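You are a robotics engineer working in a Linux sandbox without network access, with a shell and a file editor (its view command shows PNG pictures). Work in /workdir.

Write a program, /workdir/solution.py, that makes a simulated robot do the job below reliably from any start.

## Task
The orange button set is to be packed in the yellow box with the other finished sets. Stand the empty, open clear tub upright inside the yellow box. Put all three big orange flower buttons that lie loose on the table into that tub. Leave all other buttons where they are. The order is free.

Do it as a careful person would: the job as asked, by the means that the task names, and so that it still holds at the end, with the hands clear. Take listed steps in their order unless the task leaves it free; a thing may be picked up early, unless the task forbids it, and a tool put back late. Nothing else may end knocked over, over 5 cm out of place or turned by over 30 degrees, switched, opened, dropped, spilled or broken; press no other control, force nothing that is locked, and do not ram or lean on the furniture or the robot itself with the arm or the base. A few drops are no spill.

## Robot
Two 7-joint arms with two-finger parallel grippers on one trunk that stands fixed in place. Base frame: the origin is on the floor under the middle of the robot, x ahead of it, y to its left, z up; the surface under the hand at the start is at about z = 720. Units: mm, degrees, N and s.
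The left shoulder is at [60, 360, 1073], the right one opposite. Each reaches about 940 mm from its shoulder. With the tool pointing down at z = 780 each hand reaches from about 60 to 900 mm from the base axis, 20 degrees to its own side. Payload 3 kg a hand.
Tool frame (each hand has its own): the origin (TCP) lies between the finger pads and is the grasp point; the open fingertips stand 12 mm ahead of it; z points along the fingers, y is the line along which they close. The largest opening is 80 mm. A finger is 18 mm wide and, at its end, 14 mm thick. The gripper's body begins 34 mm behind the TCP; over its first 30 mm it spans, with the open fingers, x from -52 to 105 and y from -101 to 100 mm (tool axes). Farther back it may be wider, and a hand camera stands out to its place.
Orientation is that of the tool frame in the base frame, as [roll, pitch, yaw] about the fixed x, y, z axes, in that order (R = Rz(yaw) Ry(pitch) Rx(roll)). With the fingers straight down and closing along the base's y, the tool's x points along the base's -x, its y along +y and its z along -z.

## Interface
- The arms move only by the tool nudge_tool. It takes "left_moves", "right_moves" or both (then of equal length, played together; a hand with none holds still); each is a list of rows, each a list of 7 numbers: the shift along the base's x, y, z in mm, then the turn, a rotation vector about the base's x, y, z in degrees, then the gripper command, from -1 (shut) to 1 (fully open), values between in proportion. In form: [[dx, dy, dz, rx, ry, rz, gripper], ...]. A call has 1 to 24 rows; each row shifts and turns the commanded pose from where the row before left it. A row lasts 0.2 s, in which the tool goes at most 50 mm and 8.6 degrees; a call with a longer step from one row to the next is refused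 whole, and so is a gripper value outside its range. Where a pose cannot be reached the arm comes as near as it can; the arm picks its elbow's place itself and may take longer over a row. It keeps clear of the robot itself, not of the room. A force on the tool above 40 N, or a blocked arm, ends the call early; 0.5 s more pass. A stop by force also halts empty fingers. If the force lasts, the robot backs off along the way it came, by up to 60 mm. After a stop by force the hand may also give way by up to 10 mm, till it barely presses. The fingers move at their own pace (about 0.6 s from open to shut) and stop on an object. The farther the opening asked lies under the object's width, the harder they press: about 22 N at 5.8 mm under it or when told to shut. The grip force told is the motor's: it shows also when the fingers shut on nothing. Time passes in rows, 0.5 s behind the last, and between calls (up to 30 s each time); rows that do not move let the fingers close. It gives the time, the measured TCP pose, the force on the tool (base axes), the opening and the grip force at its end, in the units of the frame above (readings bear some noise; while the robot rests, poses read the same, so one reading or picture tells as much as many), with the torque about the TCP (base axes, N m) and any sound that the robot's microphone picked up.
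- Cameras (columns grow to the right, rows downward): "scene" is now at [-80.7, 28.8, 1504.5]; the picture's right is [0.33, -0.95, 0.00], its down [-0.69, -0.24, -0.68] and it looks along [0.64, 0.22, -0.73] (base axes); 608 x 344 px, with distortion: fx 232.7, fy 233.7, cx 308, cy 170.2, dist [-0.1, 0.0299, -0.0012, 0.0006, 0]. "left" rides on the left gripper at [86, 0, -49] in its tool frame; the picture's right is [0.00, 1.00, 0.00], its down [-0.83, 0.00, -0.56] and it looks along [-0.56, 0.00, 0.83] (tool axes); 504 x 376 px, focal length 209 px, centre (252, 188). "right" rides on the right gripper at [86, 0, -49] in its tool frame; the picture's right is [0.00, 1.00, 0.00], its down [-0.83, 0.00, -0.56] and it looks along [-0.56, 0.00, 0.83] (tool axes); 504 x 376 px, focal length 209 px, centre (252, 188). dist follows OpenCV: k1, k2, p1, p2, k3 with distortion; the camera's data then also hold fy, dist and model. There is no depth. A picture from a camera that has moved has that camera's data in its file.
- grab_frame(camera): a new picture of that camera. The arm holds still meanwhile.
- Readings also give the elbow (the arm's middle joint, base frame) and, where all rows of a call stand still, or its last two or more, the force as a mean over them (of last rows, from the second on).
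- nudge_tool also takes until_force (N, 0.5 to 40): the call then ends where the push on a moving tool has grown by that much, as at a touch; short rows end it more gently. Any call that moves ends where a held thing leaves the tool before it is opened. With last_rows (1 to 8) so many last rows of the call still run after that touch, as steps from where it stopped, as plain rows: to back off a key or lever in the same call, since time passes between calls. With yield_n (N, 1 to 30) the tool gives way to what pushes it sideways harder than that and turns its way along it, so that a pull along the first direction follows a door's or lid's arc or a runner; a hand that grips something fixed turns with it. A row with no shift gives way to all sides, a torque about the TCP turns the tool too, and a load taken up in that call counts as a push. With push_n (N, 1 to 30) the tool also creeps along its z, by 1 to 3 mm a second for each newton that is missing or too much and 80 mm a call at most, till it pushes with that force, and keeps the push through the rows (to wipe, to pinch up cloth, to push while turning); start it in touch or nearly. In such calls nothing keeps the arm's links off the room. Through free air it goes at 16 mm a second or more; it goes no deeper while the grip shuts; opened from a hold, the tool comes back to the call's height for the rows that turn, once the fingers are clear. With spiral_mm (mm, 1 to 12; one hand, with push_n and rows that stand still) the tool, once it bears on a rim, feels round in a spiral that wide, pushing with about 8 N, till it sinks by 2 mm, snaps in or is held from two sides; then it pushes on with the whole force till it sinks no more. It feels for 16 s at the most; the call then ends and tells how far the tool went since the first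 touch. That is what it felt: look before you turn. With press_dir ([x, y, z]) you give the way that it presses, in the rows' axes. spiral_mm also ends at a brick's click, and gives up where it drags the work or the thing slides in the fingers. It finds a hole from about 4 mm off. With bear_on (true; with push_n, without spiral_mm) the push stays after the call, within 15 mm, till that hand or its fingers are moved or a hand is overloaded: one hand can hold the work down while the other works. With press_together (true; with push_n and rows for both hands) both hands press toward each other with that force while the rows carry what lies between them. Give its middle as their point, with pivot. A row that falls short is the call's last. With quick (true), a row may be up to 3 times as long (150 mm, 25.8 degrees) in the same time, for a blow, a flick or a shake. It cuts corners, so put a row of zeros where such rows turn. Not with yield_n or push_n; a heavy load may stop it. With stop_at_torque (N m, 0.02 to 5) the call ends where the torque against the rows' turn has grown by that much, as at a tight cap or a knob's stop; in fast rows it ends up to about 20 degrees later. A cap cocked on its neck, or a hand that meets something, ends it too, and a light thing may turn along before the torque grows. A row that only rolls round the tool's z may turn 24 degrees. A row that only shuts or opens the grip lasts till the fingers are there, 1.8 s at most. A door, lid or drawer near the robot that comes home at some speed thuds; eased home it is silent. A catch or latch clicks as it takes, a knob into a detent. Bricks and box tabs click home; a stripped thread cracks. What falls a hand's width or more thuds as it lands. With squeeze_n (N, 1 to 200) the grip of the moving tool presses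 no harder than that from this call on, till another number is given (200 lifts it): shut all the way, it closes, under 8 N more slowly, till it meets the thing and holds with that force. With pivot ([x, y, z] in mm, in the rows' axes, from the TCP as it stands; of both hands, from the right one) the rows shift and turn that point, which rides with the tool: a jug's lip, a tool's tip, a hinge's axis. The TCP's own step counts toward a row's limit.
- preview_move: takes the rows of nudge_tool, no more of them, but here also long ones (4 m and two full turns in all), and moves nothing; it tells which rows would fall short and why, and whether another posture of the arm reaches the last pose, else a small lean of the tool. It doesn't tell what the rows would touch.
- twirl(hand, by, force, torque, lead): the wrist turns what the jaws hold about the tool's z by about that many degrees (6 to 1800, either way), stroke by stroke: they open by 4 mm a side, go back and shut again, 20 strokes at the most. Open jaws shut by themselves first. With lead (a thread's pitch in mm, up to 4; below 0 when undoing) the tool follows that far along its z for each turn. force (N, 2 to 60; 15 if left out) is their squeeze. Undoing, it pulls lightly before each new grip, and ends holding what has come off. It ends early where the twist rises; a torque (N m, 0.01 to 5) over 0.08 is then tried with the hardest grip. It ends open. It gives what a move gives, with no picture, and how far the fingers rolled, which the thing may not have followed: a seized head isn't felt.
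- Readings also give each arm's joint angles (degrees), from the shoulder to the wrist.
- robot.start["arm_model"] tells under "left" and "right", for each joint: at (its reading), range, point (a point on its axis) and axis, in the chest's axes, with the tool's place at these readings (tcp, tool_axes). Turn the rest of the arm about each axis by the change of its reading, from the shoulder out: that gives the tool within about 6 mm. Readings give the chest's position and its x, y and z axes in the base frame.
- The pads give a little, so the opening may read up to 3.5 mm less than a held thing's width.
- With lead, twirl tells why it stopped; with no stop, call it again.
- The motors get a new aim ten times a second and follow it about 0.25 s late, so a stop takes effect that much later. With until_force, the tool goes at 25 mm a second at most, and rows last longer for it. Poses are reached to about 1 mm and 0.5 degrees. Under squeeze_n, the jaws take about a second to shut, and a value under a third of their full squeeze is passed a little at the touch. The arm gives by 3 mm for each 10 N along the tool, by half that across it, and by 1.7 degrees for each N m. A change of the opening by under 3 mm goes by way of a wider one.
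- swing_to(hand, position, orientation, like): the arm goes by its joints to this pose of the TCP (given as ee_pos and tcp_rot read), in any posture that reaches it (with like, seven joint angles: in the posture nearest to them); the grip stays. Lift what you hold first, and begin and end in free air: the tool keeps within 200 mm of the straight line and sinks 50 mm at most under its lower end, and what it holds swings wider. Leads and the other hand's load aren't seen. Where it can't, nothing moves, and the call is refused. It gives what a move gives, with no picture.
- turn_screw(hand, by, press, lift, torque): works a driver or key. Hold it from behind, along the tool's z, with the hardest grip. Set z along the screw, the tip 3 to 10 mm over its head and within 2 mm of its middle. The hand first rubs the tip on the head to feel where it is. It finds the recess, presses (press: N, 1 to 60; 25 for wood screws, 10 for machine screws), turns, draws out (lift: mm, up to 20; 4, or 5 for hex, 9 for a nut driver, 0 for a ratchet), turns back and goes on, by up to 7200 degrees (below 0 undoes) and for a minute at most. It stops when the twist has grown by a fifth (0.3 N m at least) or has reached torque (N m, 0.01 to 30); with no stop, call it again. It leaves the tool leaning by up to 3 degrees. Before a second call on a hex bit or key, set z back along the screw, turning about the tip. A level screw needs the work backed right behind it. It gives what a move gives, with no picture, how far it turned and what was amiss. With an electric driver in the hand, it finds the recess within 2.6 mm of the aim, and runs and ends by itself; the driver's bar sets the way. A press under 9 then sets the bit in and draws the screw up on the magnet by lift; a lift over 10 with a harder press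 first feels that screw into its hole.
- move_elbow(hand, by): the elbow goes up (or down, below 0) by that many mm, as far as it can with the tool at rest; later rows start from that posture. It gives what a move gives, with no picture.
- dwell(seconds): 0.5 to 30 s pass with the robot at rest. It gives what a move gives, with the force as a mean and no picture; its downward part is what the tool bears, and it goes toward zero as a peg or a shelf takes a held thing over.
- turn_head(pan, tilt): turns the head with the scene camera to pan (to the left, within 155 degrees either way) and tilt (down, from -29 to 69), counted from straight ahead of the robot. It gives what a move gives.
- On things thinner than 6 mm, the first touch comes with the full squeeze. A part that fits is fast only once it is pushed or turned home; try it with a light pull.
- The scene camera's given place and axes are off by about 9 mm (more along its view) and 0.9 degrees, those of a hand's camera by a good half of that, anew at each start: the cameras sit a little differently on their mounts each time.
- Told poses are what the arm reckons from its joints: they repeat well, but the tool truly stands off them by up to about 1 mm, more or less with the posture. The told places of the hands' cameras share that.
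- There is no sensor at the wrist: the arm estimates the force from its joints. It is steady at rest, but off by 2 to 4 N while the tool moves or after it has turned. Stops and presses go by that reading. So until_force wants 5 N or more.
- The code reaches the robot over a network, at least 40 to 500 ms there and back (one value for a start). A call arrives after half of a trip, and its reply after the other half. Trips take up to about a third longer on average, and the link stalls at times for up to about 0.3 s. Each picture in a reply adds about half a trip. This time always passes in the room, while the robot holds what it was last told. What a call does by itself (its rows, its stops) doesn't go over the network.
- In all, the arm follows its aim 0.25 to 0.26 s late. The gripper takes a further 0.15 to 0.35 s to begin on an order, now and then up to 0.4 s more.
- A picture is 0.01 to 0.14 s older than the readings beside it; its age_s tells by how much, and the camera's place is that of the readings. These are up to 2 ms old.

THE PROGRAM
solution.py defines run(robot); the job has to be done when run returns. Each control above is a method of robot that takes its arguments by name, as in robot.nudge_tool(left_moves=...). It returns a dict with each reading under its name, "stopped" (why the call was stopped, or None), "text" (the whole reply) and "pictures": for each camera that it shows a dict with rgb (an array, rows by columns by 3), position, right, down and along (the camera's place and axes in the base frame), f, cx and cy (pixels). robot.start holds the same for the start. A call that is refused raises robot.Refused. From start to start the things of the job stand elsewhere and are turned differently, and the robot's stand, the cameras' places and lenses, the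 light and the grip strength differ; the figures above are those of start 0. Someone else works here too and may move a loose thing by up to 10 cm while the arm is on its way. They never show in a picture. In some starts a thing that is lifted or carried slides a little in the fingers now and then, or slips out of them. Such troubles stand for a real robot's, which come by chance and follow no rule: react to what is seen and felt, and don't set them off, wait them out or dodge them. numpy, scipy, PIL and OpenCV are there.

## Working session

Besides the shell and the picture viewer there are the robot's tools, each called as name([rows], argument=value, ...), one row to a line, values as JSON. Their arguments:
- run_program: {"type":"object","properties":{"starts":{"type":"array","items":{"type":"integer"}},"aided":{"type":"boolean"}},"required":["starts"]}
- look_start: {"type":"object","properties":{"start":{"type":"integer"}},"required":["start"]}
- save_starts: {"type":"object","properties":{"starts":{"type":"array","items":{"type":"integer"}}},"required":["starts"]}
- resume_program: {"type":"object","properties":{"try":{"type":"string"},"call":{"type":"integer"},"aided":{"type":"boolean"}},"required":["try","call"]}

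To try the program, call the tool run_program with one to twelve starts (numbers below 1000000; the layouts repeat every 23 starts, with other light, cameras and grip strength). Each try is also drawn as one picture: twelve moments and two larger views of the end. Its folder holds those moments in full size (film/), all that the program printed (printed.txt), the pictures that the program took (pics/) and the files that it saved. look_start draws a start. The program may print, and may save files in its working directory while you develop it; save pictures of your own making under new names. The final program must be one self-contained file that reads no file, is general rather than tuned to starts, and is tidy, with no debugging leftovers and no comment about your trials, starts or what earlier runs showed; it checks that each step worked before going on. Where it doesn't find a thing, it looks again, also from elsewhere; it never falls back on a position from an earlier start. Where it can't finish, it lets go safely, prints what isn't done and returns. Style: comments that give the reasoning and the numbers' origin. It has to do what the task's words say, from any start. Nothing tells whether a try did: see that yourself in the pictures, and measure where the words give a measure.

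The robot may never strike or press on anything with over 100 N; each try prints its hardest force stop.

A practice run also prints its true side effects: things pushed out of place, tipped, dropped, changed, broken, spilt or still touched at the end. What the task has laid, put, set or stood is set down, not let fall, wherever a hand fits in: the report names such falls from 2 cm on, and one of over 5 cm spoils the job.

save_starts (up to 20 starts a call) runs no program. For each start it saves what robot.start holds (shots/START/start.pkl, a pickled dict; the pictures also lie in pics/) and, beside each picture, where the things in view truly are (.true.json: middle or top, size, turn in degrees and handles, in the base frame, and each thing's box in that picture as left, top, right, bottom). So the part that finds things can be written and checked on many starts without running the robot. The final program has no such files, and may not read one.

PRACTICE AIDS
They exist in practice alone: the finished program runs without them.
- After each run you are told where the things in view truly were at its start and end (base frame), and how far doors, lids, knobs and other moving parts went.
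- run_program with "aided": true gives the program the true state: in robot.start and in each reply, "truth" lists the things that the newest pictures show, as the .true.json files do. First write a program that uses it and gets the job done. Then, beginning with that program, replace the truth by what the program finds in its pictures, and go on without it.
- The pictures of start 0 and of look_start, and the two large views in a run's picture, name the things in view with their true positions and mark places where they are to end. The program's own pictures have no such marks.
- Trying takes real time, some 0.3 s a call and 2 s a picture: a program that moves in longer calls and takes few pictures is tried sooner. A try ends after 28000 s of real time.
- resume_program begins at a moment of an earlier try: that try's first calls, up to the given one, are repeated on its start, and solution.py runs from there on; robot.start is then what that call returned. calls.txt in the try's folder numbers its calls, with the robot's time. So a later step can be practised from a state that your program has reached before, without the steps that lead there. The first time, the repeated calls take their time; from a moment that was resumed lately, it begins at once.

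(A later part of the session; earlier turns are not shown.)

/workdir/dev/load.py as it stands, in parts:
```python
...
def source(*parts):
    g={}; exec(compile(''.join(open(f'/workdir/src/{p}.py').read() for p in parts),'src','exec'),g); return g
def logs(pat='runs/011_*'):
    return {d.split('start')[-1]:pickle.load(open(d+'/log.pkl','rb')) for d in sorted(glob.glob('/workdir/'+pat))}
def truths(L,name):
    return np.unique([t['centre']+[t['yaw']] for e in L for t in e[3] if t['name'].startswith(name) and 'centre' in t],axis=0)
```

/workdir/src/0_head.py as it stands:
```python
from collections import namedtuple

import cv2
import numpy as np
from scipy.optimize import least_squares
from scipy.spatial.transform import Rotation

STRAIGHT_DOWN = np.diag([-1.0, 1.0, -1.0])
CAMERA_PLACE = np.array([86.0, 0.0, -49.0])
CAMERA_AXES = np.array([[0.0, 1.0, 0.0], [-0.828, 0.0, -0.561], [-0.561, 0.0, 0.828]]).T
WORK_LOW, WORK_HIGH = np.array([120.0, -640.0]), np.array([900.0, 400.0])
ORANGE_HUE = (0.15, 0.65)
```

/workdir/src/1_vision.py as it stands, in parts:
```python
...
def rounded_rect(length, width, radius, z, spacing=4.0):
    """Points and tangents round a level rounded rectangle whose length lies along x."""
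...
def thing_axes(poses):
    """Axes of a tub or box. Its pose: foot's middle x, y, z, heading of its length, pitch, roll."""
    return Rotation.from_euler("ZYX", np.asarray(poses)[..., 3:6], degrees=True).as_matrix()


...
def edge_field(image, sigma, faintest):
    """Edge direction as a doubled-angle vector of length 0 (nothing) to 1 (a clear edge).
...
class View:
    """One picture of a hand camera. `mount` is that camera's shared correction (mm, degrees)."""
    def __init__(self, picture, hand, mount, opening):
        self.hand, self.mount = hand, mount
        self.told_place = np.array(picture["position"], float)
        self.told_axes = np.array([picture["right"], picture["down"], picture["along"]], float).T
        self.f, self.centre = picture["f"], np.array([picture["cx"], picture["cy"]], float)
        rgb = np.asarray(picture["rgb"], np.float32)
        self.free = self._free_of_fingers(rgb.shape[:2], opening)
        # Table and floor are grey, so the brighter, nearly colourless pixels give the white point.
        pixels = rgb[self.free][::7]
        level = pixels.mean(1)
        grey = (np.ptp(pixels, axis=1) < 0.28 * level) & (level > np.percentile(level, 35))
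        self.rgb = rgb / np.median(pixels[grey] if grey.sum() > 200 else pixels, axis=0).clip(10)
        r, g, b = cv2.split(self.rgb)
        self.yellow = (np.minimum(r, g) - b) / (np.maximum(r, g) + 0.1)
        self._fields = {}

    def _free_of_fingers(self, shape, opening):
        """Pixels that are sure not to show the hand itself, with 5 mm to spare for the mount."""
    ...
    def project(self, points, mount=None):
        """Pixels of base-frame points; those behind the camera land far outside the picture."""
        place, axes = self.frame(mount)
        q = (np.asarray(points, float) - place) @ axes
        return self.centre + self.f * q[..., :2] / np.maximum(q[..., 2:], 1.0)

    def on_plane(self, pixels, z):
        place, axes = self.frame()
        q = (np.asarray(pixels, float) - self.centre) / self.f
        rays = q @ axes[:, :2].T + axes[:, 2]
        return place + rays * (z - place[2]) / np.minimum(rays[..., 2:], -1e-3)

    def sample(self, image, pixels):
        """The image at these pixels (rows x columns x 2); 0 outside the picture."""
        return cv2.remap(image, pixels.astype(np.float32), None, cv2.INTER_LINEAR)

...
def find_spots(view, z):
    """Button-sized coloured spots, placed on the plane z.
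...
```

```bash
cd /workdir; cat dev/collect.py; cat dev/load.py; cat dev/t_spots.py; cat dev/mp.py dev/ml.py; nproc; free -g
```

```text
import pickle, numpy as np
from scipy.spatial.transform import Rotation as Rot
DOWN=np.diag([-1.,1,-1]); SH={'left':np.array([60,360.]),'right':np.array([60,-360.])}
def axes(yaw,pitch=0,roll=0): return DOWN@Rot.from_euler('ZYX',[-yaw,pitch,roll],degrees=True).as_matrix()
class A:
    def __init__(s,robot):
        s.r=robot; s.st=robot.start; s.g={'left':1,'right':1}; s.cmd={}; s.log=[]
        for h in SH:
            R=Rot.from_euler('xyz',s.st[h+'_tcp_rot'],degrees=True).as_matrix()
            e=Rot.from_matrix(DOWN@R).as_euler('ZYX',degrees=True)
            s.cmd[h]=np.r_[s.st[h+'_ee_pos'],-e[0],e[1],e[2]]
    def rows(s,h,goal,n):
        P=np.linspace(s.cmd[h],goal,n+1); out=[]
        for a,b in zip(P,P[1:]):
            out.append([*map(float,b[:3]-a[:3]),*map(float,Rot.from_matrix(axes(*b[3:])@axes(*a[3:]).T).as_rotvec(degrees=True)),s.g[h]])
        return out
    def go(s,**goals):
        n=1
        for h,g in goals.items():
            d=np.array(g)-s.cmd[h]; n=max(n,np.linalg.norm(d[:3])/48,np.linalg.norm(d[3:])/8.2)
        n=int(np.ceil(n)); R={h+'_moves':s.rows(h,np.array(g,float),n) for h,g in goals.items()}
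        for i in range(0,n,24): s.st=s.r.nudge_tool(**{k:v[i:i+24] for k,v in R.items()})
        for h,g in goals.items():
            s.cmd[h]=np.array(g,float); e=np.linalg.norm(s.st[h+'_ee_pos']-s.cmd[h][:3])
            if e>2.5 or s.st['stopped']: print('OFF',h,np.round(g),e,s.st['stopped'],s.st[h+'_joint angles'])
    def pic(s,c,tag):
        r=s.r.grab_frame(camera=c); s.log.append((tag,c,r['pictures'][c],r['truth'],dict(s.st,pictures=None,truth=None))); return r
def campose(c,yaw,pitch): return np.r_[np.array(c)-axes(yaw,pitch)@[86,0,-49],yaw,pitch,0]
def aim(t,yaw,pitch,H,off=0):
    back=H*np.tan(np.radians(34-pitch-off)); a=np.radians(yaw)
    return campose([t[0]-back*np.cos(a),t[1]-back*np.sin(a),720+H],yaw,pitch)
def az(h,p): d=np.array(p[:2])-SH[h]; return np.degrees(np.arctan2(d[1],d[0]))
def run(robot):
    a=A(robot); T=list(robot.start['truth'])
    for c in ('scene','left','right'): a.log.append(('start',c,robot.start['pictures'][c],robot.start['truth'],None))
    a.go(left=campose([400,140,1120],0,22),right=campose([400,-240,1120],0,22))
    T+=a.pic('left','s1')['truth']+a.pic('right','s1')['truth']
    a.go(left=campose([570,140,1060],0,15),right=campose([570,-270,1060],0,15))
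    T+=a.pic('left','s2')['truth']+a.pic('right','s2')['truth']
    tub=[t for t in T if t['name']=='sorting tub'][0]; box=[t for t in T if t['name']=='yellow box' and 'top' in t][0]
    B=np.unique([t['centre'] for t in T if t['name'].startswith('20 mm')],axis=0)
    print('B',B.tolist(),tub['centre'],tub['yaw'],box['top'],box['yaw'])
    for h,o,park in (('right','left',[380,400,1000,0,0,0]),('left','right',[380,-420,1000,0,0,0])):
        b=min(B,key=lambda b:abs(np.linalg.norm(b[:2]-SH[h])-500)); z=az(h,b)
        a.go(**{o:park,h:aim(b,z-40,0,190,10)}); a.pic(h,'c1')
        a.go(**{h:aim(b,z+40,30,190,-10)}); a.pic(h,'c2')
        c=tub['centre']; a.go(**{h:aim(c,az(h,c),20,210,10)}); a.pic(h,'tub')
    c=np.array(box['top'])
    a.go(left=aim(c,-86,25,240,0)); a.pic('left','box1')
    a.go(left=aim(c+[40,0,0],-86,25,190,9)); a.pic('left','box2')
    a.go(left=aim(c-[40,0,0],-86,25,190,9)); a.pic('left','box3')
    r=robot.preview_move(left_moves=[[300,-300,-100,0,0,0,1]]); print({k:v for k,v in r.items() if k!='truth'})
    r=robot.preview_move(left_moves=[[-100,0,0,0,0,90,1],[0,0,-50,0,0,0,1]]); print({k:v for k,v in r.items() if k!='truth'})
    pickle.dump(a.log,open('log.pkl','wb'))
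import glob, pickle, numpy as np
def source(*parts):
    g={}; exec(compile(''.join(open(f'/workdir/src/{p}.py').read() for p in parts),'src','exec'),g); return g
def logs(pat='runs/011_*'):
    return {d.split('start')[-1]:pickle.load(open(d+'/log.pkl','rb')) for d in sorted(glob.glob('/workdir/'+pat))}
def truths(L,name):
    return np.unique([t['centre']+[t['yaw']] for e in L for t in e[3] if t['name'].startswith(name) and 'centre' in t],axis=0)
from load import *; import time
globals().update(source('0_head','1_vision'))
good=[];bad=[];miss=0;t0=time.time();n=0
for s,L in logs().items():
    B=truths(L,'20 mm')[:,:3]; box=truths(L,'yellow box')[0]
    for tag,c,p,T,st in L:
        if c=='scene': continue
        v=View(p,c,np.zeros(6),80); S=find_spots(v,722); n+=1; hit=set()
        for q in S:
            d=np.linalg.norm(B-q.place,axis=1)
            if d.min()<20: good.append([q.size,q.orange,q.crowd,d.min(),np.linalg.norm(v.told_place-q.place)]); hit.add(d.argmin())
            elif q.orange and q.size>12 and q.crowd<.55: bad.append((s,tag,c,q.place.round(),round(q.size,1),round(q.crowd,2)))
            if d.min()<20 and (not q.orange or q.crowd>.2 or not 16<q.size<22): print('odd',s,tag,c,q.place.round(),round(q.size,1),q.orange,round(q.crowd,2),round(good[-1][-1]))
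        for j,b in enumerate(B):
            if j not in hit and v.sees(b+np.array([[14,0,0],[-14,0,0],[0,14,0],[0,-14,0]])).all(): print('miss',s,tag,c,b,round(np.linalg.norm(v.told_place-b)))
print((time.time()-t0)/n); g=np.array(good); print(len(g),np.percentile(g,[0,5,50,95,100],axis=0).round(2))
print(len(bad)); [print(b) for b in bad[:25]]
import sys, cv2, glob, numpy as np
# montage: out cols scale files...
out,cols,sc=sys.argv[1],int(sys.argv[2]),float(sys.argv[3])
ims=[]
for f in sys.argv[4:]:
    im=cv2.imread(f); im=cv2.resize(im,None,fx=sc,fy=sc,interpolation=cv2.INTER_CUBIC if sc>1 else cv2.INTER_AREA)
    cv2.putText(im,f.split('/')[-1][:-4] ,(4,16),0,0.5,(0,0,255),1); ims.append(im)
H=max(i.shape[0] for i in ims); W=max(i.shape[1] for i in ims)
ims=[cv2.copyMakeBorder(i,0,H-i.shape[0],0,W-i.shape[1],0) for i in ims]
while len(ims)%cols: ims.append(np.zeros_like(ims[0]))
cv2.imwrite(out,np.vstack([np.hstack(ims[i:i+cols]) for i in range(0,len(ims),cols)]))
import sys, pickle, cv2, numpy as np
# montage from logs: out scale tags(comma: tag:cam) dirs...
out,sc,tags=sys.argv[1],float(sys.argv[2]),[t.split(':') for t in sys.argv[3].split(',')]
rows=[]
for d in sys.argv[4:]:
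    L=pickle.load(open(d+'/log.pkl','rb')); r=[]
    for t,c in tags:
        p=[e for e in L if e[0]==t and e[1]==c][0][2]
        r.append(cv2.resize(p['rgb'][:,:,::-1],None,fx=sc,fy=sc,interpolation=cv2.INTER_AREA))
    rows.append(np.hstack(r))
cv2.imwrite(out,np.vstack(rows))
2
               total        used        free      shared  buff/cache   available
Mem:               3           0           3           0           0           3
Swap:              0           0           0
```

```bash
cd /workdir; python3 dev/ml.py dev/m0.png 1 s1:left,s1:right,s2:left,s2:right runs/011_start1 runs/011_start14 runs/011_start9; python3 dev/ml.py dev/m1.png 1 tub:left,tub:right,box1:left,box2:left runs/011_start1 runs/011_start14 runs/011_start6; python3 - <<'E'
import pickle
L=pickle.load(open('runs/011_start14/log.pkl','rb'))
for t in L[3][3]: print(t)
print(L[3][2].keys(), L[3][4].keys())
E
```

```text
{'name': 'sorting tub', 'centre': [282.0, -161.0, 740.0], 'size': [80.0, 110.0, 40.0], 'yaw': 159.0, 'tilt': 0, 'foot_top_z': [720.0, 760.0]}
{'name': 'yellow box', 'top': [645.0, 124.0, 722.0], 'size': [104.0, 190.0], 'yaw': 93.0}
{'name': '20 mm spare flower button', 'centre': [596.0, -388.0, 722.0], 'size': [18.0, 19.0, 3.0], 'yaw': 62.0, 'tilt': 0, 'foot_top_z': [720.0, 723.0]}
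{'name': '20 mm spare flower button', 'centre': [497.0, 38.0, 722.0], 'size': [18.0, 19.0, 3.0], 'yaw': 133.0, 'tilt': 0, 'foot_top_z': [720.0, 723.0]}
{'name': '20 mm spare flower button', 'centre': [574.0, -240.0, 722.0], 'size': [18.0, 19.0, 3.0], 'yaw': 11.0, 'tilt': 0, 'foot_top_z': [720.0, 723.0]}
{'name': '18 mm spare button', 'centre': [480.0, -290.0, 722.0], 'size': [18.0, 17.0, 3.0], 'yaw': -90.0, 'tilt': 0, 'foot_top_z': [720.0, 723.0]}
{'name': 'yellow box', 'centre': [645.0, 124.0, 761.0], 'size': [134.0, 222.0, 82.0], 'yaw': 93.0, 'tilt': 0, 'foot_top_z': [720.0, 802.0]}
{'name': 'green button bag', 'centre': [598.0, 124.0, 732.0], 'corners': [[647.0, 127.0, 729.0], [578.0, 163.0, 726.0], [554.0, 118.0, 736.0], [623.0, 82.0, 738.0]], 'top_z': 739.0, 'own_corners': [[623.0, 82.0, 738.0], [647.0, 127.0, 729.0], [578.0, 163.0, 726.0], [554.0, 118.0, 736.0]], 'lies_open': 1.0}
{'name': 'mint button bag', 'centre': [603.0, 119.0, 729.0], 'corners': [[647.0, 124.0, 729.0], [580.0, 162.0, 723.0], [554.0, 118.0, 732.0], [621.0, 79.0, 734.0]], 'top_z': 734.0, 'own_corners': [[580.0, 162.0, 723.0], [554.0, 118.0, 732.0], [621.0, 79.0, 734.0], [647.0, 124.0, 729.0]], 'lies_open': 1.0}
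{'name': 'black button bag', 'centre': [601.0, 103.0, 726.0], 'corners': [[641.0, 122.0, 727.0], [565.0, 136.0, 724.0], [556.0, 85.0, 726.0], [632.0, 71.0, 729.0]], 'top_z': 731.0, 'own_corners': [[565.0, 136.0, 724.0], [556.0, 85.0, 726.0], [632.0, 71.0, 729.0], [641.0, 122.0, 727.0]], 'lies_open': 1.0}
{'name': 'silver button bag', 'centre': [652.0, 136.0, 732.0], 'corners': [[694.0, 125.0, 736.0], [676.0, 172.0, 724.0], [603.0, 145.0, 730.0], [622.0, 98.0, 743.0]], 'top_z': 743.0, 'own_corners': [[603.0, 145.0, 730.0], [622.0, 98.0, 743.0], [694.0, 125.0, 736.0], [676.0, 172.0, 724.0]], 'lies_open': 1.0}
{'name': 'orange button bag', 'centre': [655.0, 112.0, 728.0], 'corners': [[698.0, 103.0, 734.0], [677.0, 150.0, 729.0], [607.0, 118.0, 722.0], [628.0, 71.0, 726.0]], 'top_z': 736.0, 'own_corners': [[607.0, 118.0, 722.0], [628.0, 71.0, 726.0], [698.0, 103.0, 734.0], [677.0, 150.0, 729.0]], 'lies_open': 1.0}
{'name': 'unzipped bag', 'centre': [649.0, -277.0, 721.0], 'corners': [[679.0, -309.0, 721.0], [669.0, -232.0, 721.0], [617.0, -239.0, 720.0], [628.0, -316.0, 721.0]], 'top_z': 722.0, 'own_corners': [[669.0, -232.0, 721.0], [617.0, -239.0, 720.0], [628.0, -316.0, 721.0], [679.0, -309.0, 721.0]], 'lies_open': 1.0}
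{'name': 'grey button bag', 'centre': [675.0, 126.0, 727.0], 'corners': [[712.0, 95.0, 732.0], [688.0, 168.0, 727.0], [639.0, 152.0, 722.0], [664.0, 79.0, 724.0]], 'top_z': 733.0, 'own_corners': [[664.0, 79.0, 724.0], [712.0, 95.0, 732.0], [688.0, 168.0, 727.0], [639.0, 152.0, 722.0]], 'lies_open': 1.0}
{'name': 'empty zip bag', 'centre': [618.0, -19.0, 723.0], 'corners': [[663.0, -14.0, 723.0], [595.0, 25.0, 720.0], [569.0, -20.0, 721.0], [636.0, -59.0, 723.0]], 'top_z': 725.0, 'own_corners': [[595.0, 25.0, 720.0], [569.0, -20.0, 721.0], [636.0, -59.0, 723.0], [663.0, -14.0, 723.0]], 'lies_open': 1.0}
{'name': 'empty zip bag', 'centre': [612.0, -26.0, 722.0], 'corners': [[653.0, -43.0, 723.0], [642.0, 7.0, 723.0], [566.0, -10.0, 720.0], [577.0, -61.0, 721.0]], 'top_z': 723.0, 'own_corners': [[566.0, -10.0, 720.0], [577.0, -61.0, 721.0], [653.0, -43.0, 723.0], [642.0, 7.0, 723.0]], 'lies_open': 1.0}
dict_keys(['position', 'right', 'down', 'along', 'f', 'cx', 'cy', 'age_s', 'rgb']) dict_keys(['stopped', 'text', 't', 'left_ee_pos', 'left_tcp_rot', 'left_wrist_force', 'left_moment', 'left_gripper_width', 'left_gripper_force', 'left_joint angles', 'left_elbow', 'right_ee_pos', 'right_tcp_rot', 'right_wrist_force', 'right_moment', 'right_gripper_width', 'right_gripper_force', 'right_joint angles', 'right_elbow', "left joints allow a turn about the tool's z of", "right joints allow a turn about the tool's z of", 'chest position', 'chest axes', 'head pan, tilt', 'truth', 'pictures'])
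```

View /workdir/dev/m0.png

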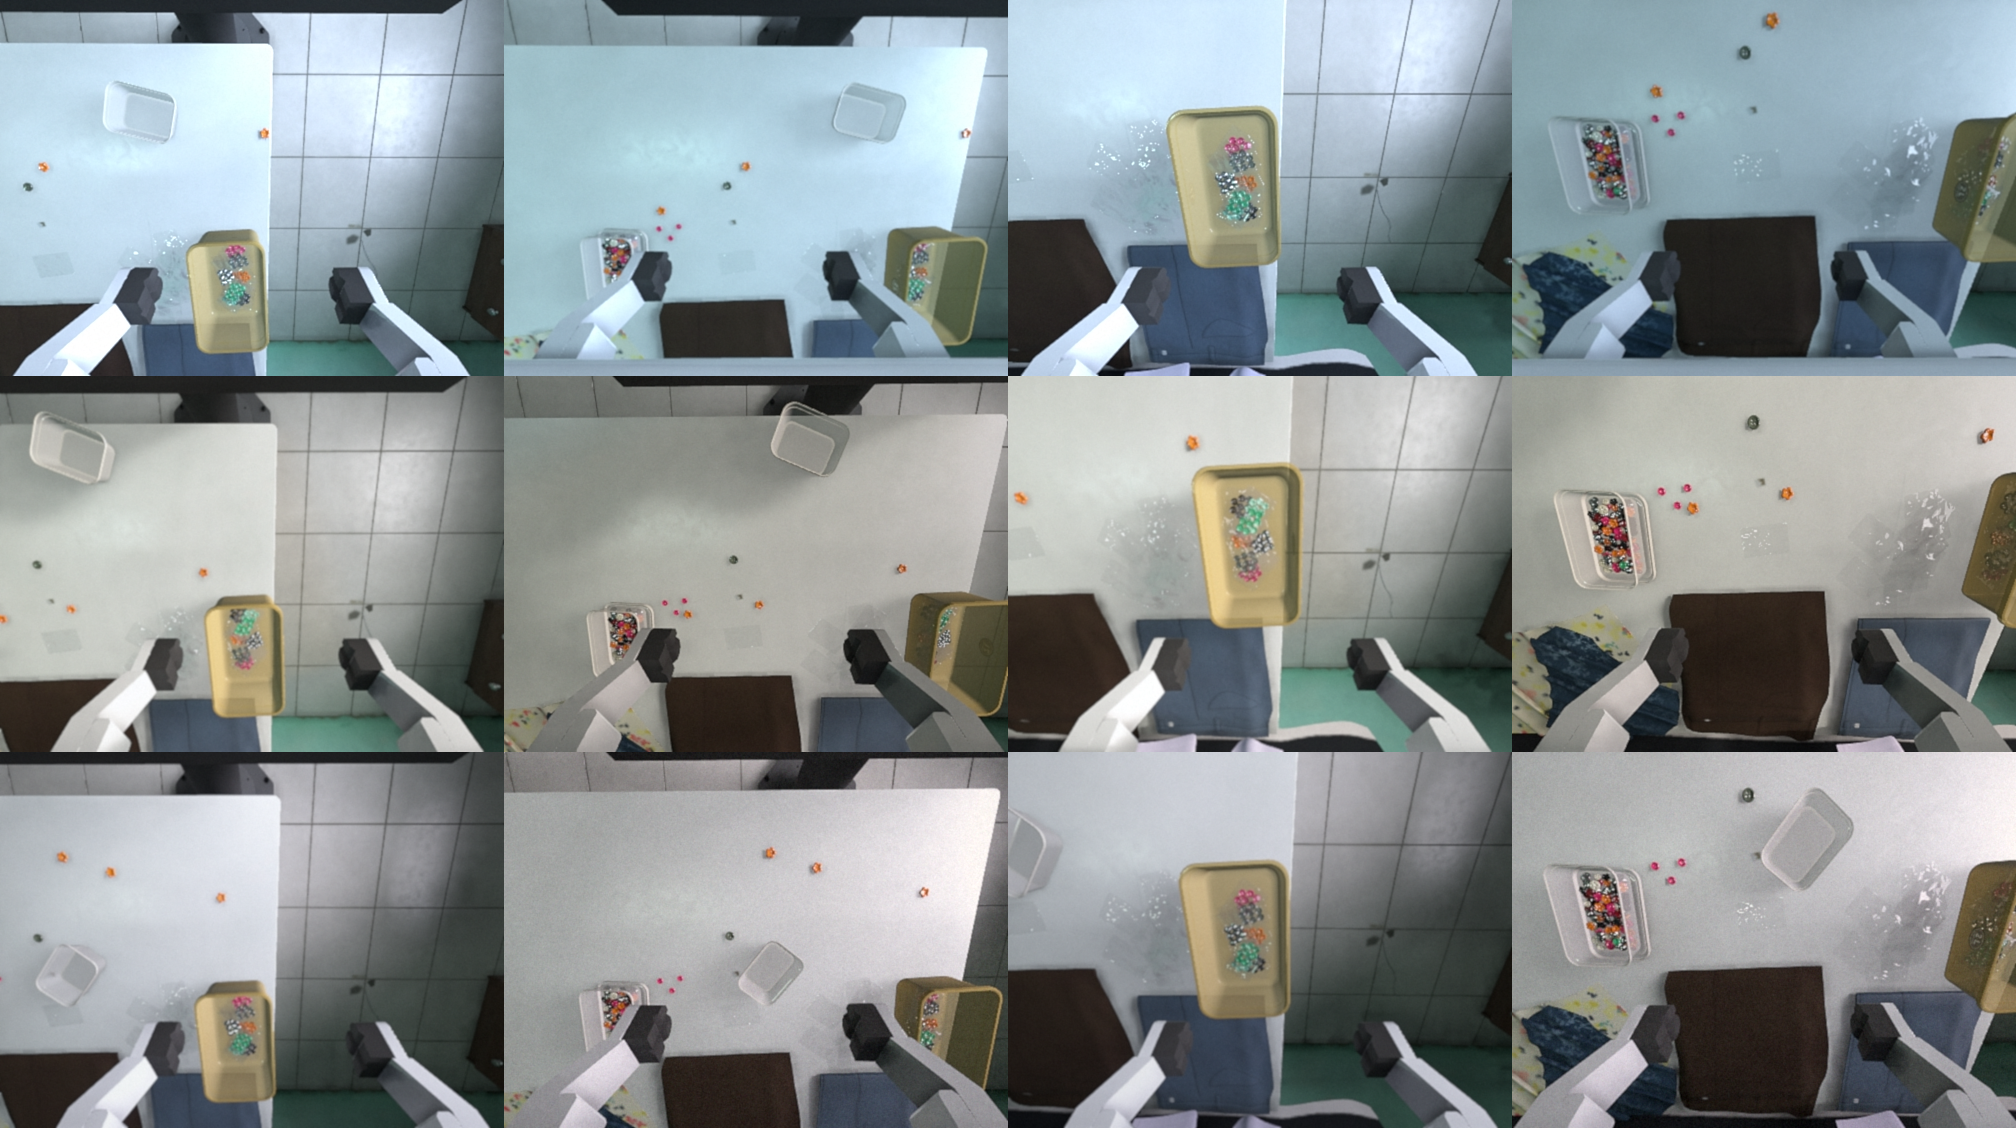

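View /workdir/dev/m1.png

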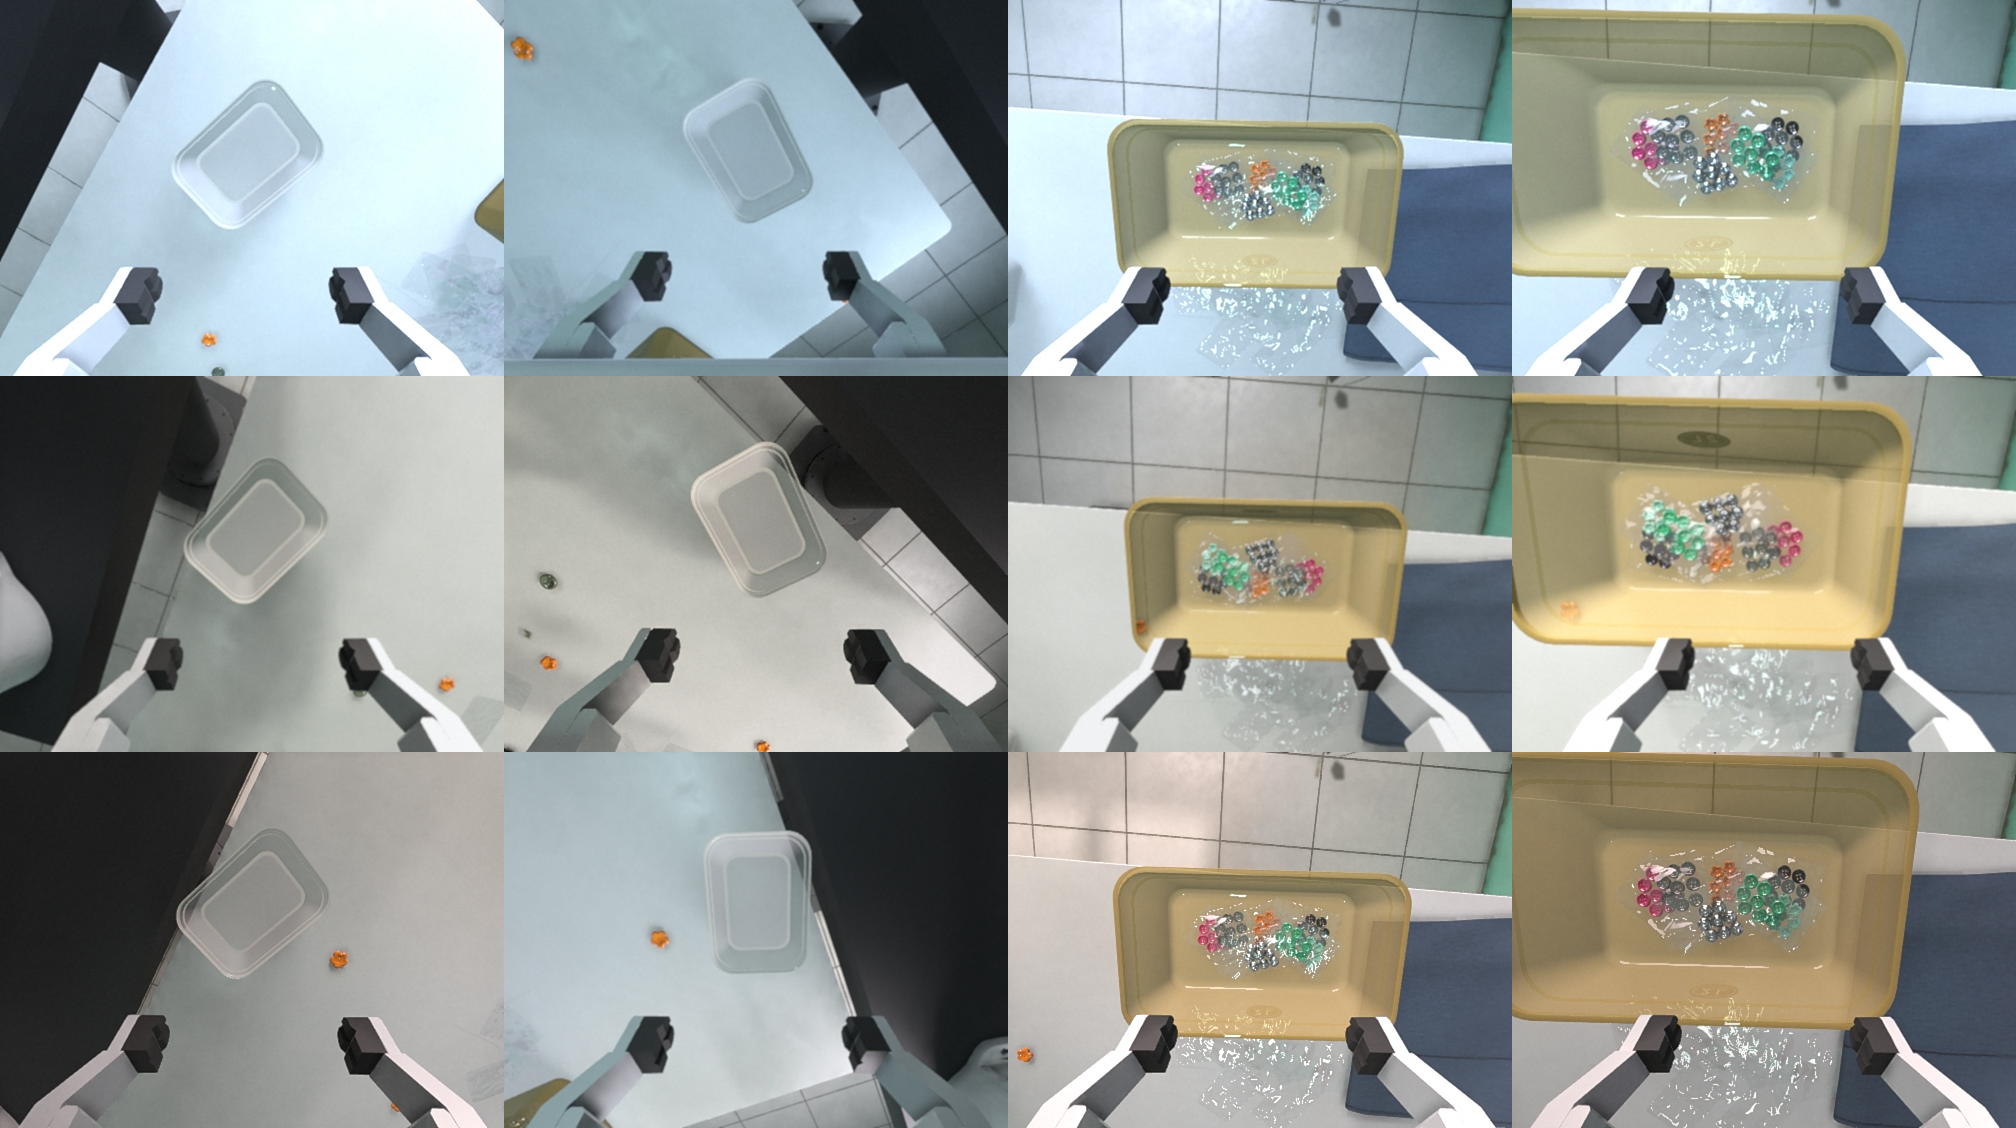

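```bash
cd /workdir; cat > src/2_calib.py <<'E'


def calibrate(views, mounts):
    """Correct the hand cameras' mounts, in place, till all views agree on where the buttons lie.

    Spots are paired by nearness, with a gate that narrows as the mounts improve; the robust loss
    drops wrong pairs and buttons that were moved meanwhile. Returns the mismatch left, in mm.
    """
    hands = list(mounts)
    spots = [[s for s in view.spots if s.crowd < LOOSE_CROWD and s.size > 8] for view in views]
    pixels = np.array([s.pixel for row in spots for s in row]).reshape(-1, 2)
    orange = np.array([s.orange for row in spots for s in row])
    owner = np.array([k for k, row in enumerate(spots) for _ in row])

    def places(values):
        for hand, value in zip(hands, values.reshape(-1, 6)):
            mounts[hand][:] = value
        return np.vstack([v.on_plane(pixels[owner == k], BUTTON_Z)[:, :2] for k, v in enumerate(views)])

    def residuals(values, a, b):
        found = places(values)
        return np.r_[(found[a] - found[b]).ravel(), values / np.tile(MOUNT_SPREAD, len(hands))]

    values, mismatch = np.concatenate([mounts[hand] for hand in hands]), np.inf
    for gate in (30.0, 12.0, 5.0):
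        found = places(values)
        apart = np.linalg.norm(found[:, None] - found[None], axis=2)
        apart[(orange[:, None] != orange[None]) | (owner[:, None] == owner[None])] = np.inf
        pairs = [(a, b) for a, b in np.argwhere(apart < gate) if a < b
                 and apart[a, b] == apart[a, owner == owner[b]].min() == apart[owner == owner[a], b].min()]
        if len(pairs) < 4:
            break
        a, b = np.transpose(pairs)
        values = least_squares(residuals, values, args=(a, b), loss="cauchy", f_scale=gate / 4).x
        found = places(values)
        mismatch = float(np.median(np.linalg.norm(found[a] - found[b], axis=1)))
    return mismatch
E
cat >> src/0_head.py <<'E'
TABLE = 720.0
BUTTON_Z = TABLE + 2.0
LOOSE_CROWD = 0.2
MOUNT_SPREAD = np.array([4.0, 4.0, 8.0, 0.7, 0.7, 0.7])
E
python3 - <<'E'
import re
s=open('/workdir/src/1_vision.py').read()
s=s.replace("        self._fields = {}\n","        self._fields = {}\n        self.spots = find_spots(self, BUTTON_Z)\n")
open('/workdir/src/1_vision.py','w').write(s)
E
cat > dev/t_cal.py <<'E'
from load import *; import time
globals().update(source('0_head','1_vision','2_calib'))
out={}
for s,L in logs().items():
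    B=truths(L,'20 mm')[:,:3]
    m={'left':np.zeros(6),'right':np.zeros(6)}
    V=[(tag,View(p,c,m[c],80)) for tag,c,p,T,st in L if c!='scene']
    def err(tags):
        e=[]
        for tag,v in V:
            if tag in tags:
                for q in v.spots:
                    d=np.linalg.norm(B-v.on_plane(q.pixel,722),axis=1).min()
                    if d<25 and q.orange: e.append(d)
        return np.percentile(e,[50,100]).round(1)
    e0=err(('s1','s2','c1','c2','tub'))
    t=time.time(); r=calibrate([v for tag,v in V if tag in ('start','s1','s2')],m); e1=err(('c1','c2','tub'))
    r=calibrate([v for tag,v in V if tag in ('start','s1','s2','c1','c2')],m)
    print(s,e0,e1,err(('s1','s2')),err(('c1','c2','tub')),round(r,2),m['left'].round(1),m['right'].round(1),round(time.time()-t,1))
    out[s]=m
pickle.dump(out,open('/workdir/dev/mounts.pkl','wb'))
E
cd dev; python3 t_cal.py
```

```text
1 [ 6.5 18.3] [5.  8.6] [0.9 1. ] [0.7 1.5] 0.62 [ 4.3 -2.7  0.8  0.3  0.  -0.3] [  4.6   1.2 -10.5   0.2   0.3   0.1] 0.1
11 [ 5.7 11.6] [1.3 2.6] [1.2 3. ] [1.8 3. ] 0.59 [-0.7  0.5 -7.7 -0.2  0.1  0.3] [  2.8   6.  -10.2  -0.1  -0.3  -0.1] 0.2
14 [ 6.7 13.8] [3.5 5.1] [0.6 1.2] [0.8 1.2] 0.78 [-4.1 -3.6 -6.5  0.1  0.2 -0.1] [-1.4  2.3 -2.8 -0.2 -0.6 -0.1] 0.1
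3 [ 8.  14.2] [3.9 5.5] [0.8 1.6] [1.  1.5] 0.34 [ 6.3  5.3 -2.1 -0.3 -0.2 -0.2] [  0.6   1.5 -13.1   0.5  -0.    0.6] 0.2
4 [ 8.1 19.5] [6.6 7.2] [0.8 1.3] [0.4 1.9] 0.44 [ 6.2 -7.5  1.4 -0.2  0.3  0.5] [ 4.2 -1.2  3.5  0.   0.3  0.7] 0.1
6 [1.7 4.1] [3.  3.4] [0.6 1.3] [1.2 1.8] 0.45 [-1.5 -3.  -0.5 -0.2  0.5 -0.6] [-1.4 -2.2  0.8 -0.3  0.4 -0.2] 0.1
7 [4.  8.5] [2.3 3.5] [0.7 1. ] [0.8 1.1] 0.42 [-0.7  1.1 -9.3  0.2  0.5 -0.7] [-1.6  2.9 -6.1 -0.1 -0.1 -0.4] 0.1
9 [ 9.2 12.5] [5.2 6.7] [0.9 1.1] [0.8 1.2] 0.41 [-6.3 -7.5 -3.6 -0.6 -0.2 -0.6] [0.8 5.1 3.1 0.2 0.  0.4] 0.2
```

```bash
cd /workdir/dev; cat > t_prof.py <<'E'
from load import *; import time
globals().update(source('0_head','1_vision','2_calib'))
M=pickle.load(open('mounts.pkl','rb'))
def sc(v,F,P,T):
    p=v.project(P); t=v.project(P+T)-p; t/=np.linalg.norm(t,axis=-1,keepdims=True)
    f=v.sample(F,p[None])[0]
    return np.mean(f[:,0]*(t[:,1]**2-t[:,0]**2)-2*f[:,1]*t[:,0]*t[:,1])
ims=[]
for name,tags,dim,ds,zs,yel in (('sorting tub',('tub',),(110,80,15),np.arange(-22,6,.5),np.arange(-4,48,1),False),('yellow box',('box1','box2','box3'),(222,134,25),np.arange(-22,6,.5),np.arange(-4,92,2),True),('yellow box',('box1','box2','box3'),(222,134,25),np.arange(-22,6,.5),np.arange(-4,92,2),False)):
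    A=np.zeros((len(zs),len(ds))); n=0
    for s,L in logs().items():
        for tag,c,p,T,st in L:
            if tag not in tags: continue
            tr=[t for t in T if t['name']==name and 'centre' in t]
            if not tr: continue
            tr=tr[0]; v=View(p,c,M[s][c],80); F=edge_field(v.yellow if yel else v.rgb,.6,.02 if yel else .006)*v.free[...,None]
            R=thing_axes([0,0,0,tr['yaw']+90,0,0]); o=np.r_[tr['centre'][:2],720]; n+=1
            for j,d in enumerate(ds):
                P,Tg=rounded_rect(dim[0]+2*d,dim[1]+2*d,max(dim[2]+d/2,4),0)
                for i,z in enumerate(zs): A[i,j]+=sc(v,F,P@R.T+o+[0,0,z],Tg@R.T)
    A/=n; print(name,n,A.max())
    from scipy.ndimage import maximum_filter
    for i,j in np.argwhere((A==maximum_filter(A,3))&(A>.3)): print('  d',ds[j],'z',zs[i],round(A[i,j],2))
    ims.append(cv2.resize(cv2.applyColorMap((np.clip(A[::-1],0,1)*255).astype(np.uint8),cv2.COLORMAP_JET),(448,520),interpolation=0))
cv2.imwrite('m0.png',np.hstack(ims))
E
python3 t_prof.py
```

```text
sorting tub 16 0.9005475146963688
  d -10.5 z -1 0.85
  d -11.0 z 1 0.85
  d 0.0 z 41 0.9
yellow box 24 0.520583238799248
  d 4.0 z 74 0.41
  d 0.5 z 80 0.52
  d -0.5 z 82 0.51
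  d -2.0 z 84 0.48
  d -3.0 z 86 0.45
  d -5.5 z 90 0.38
yellow box 24 0.6190167063600954
  d -8.0 z -2 0.56
  d -18.5 z 2 0.44
  d -13.0 z 2 0.62
  d 2.5 z 50 0.31
  d -0.5 z 56 0.34
  d -2.0 z 60 0.36
  d -3.5 z 62 0.36
  d -5.0 z 64 0.36
  d -6.0 z 66 0.34
  d -7.0 z 68 0.33
  d -8.0 z 70 0.32
  d -0.5 z 76 0.54
  d -2.0 z 78 0.54
  d 0.0 z 80 0.56
  d -3.5 z 82 0.55
  d -1.0 z 82 0.56
  d -2.0 z 84 0.56
  d -3.5 z 86 0.55
```

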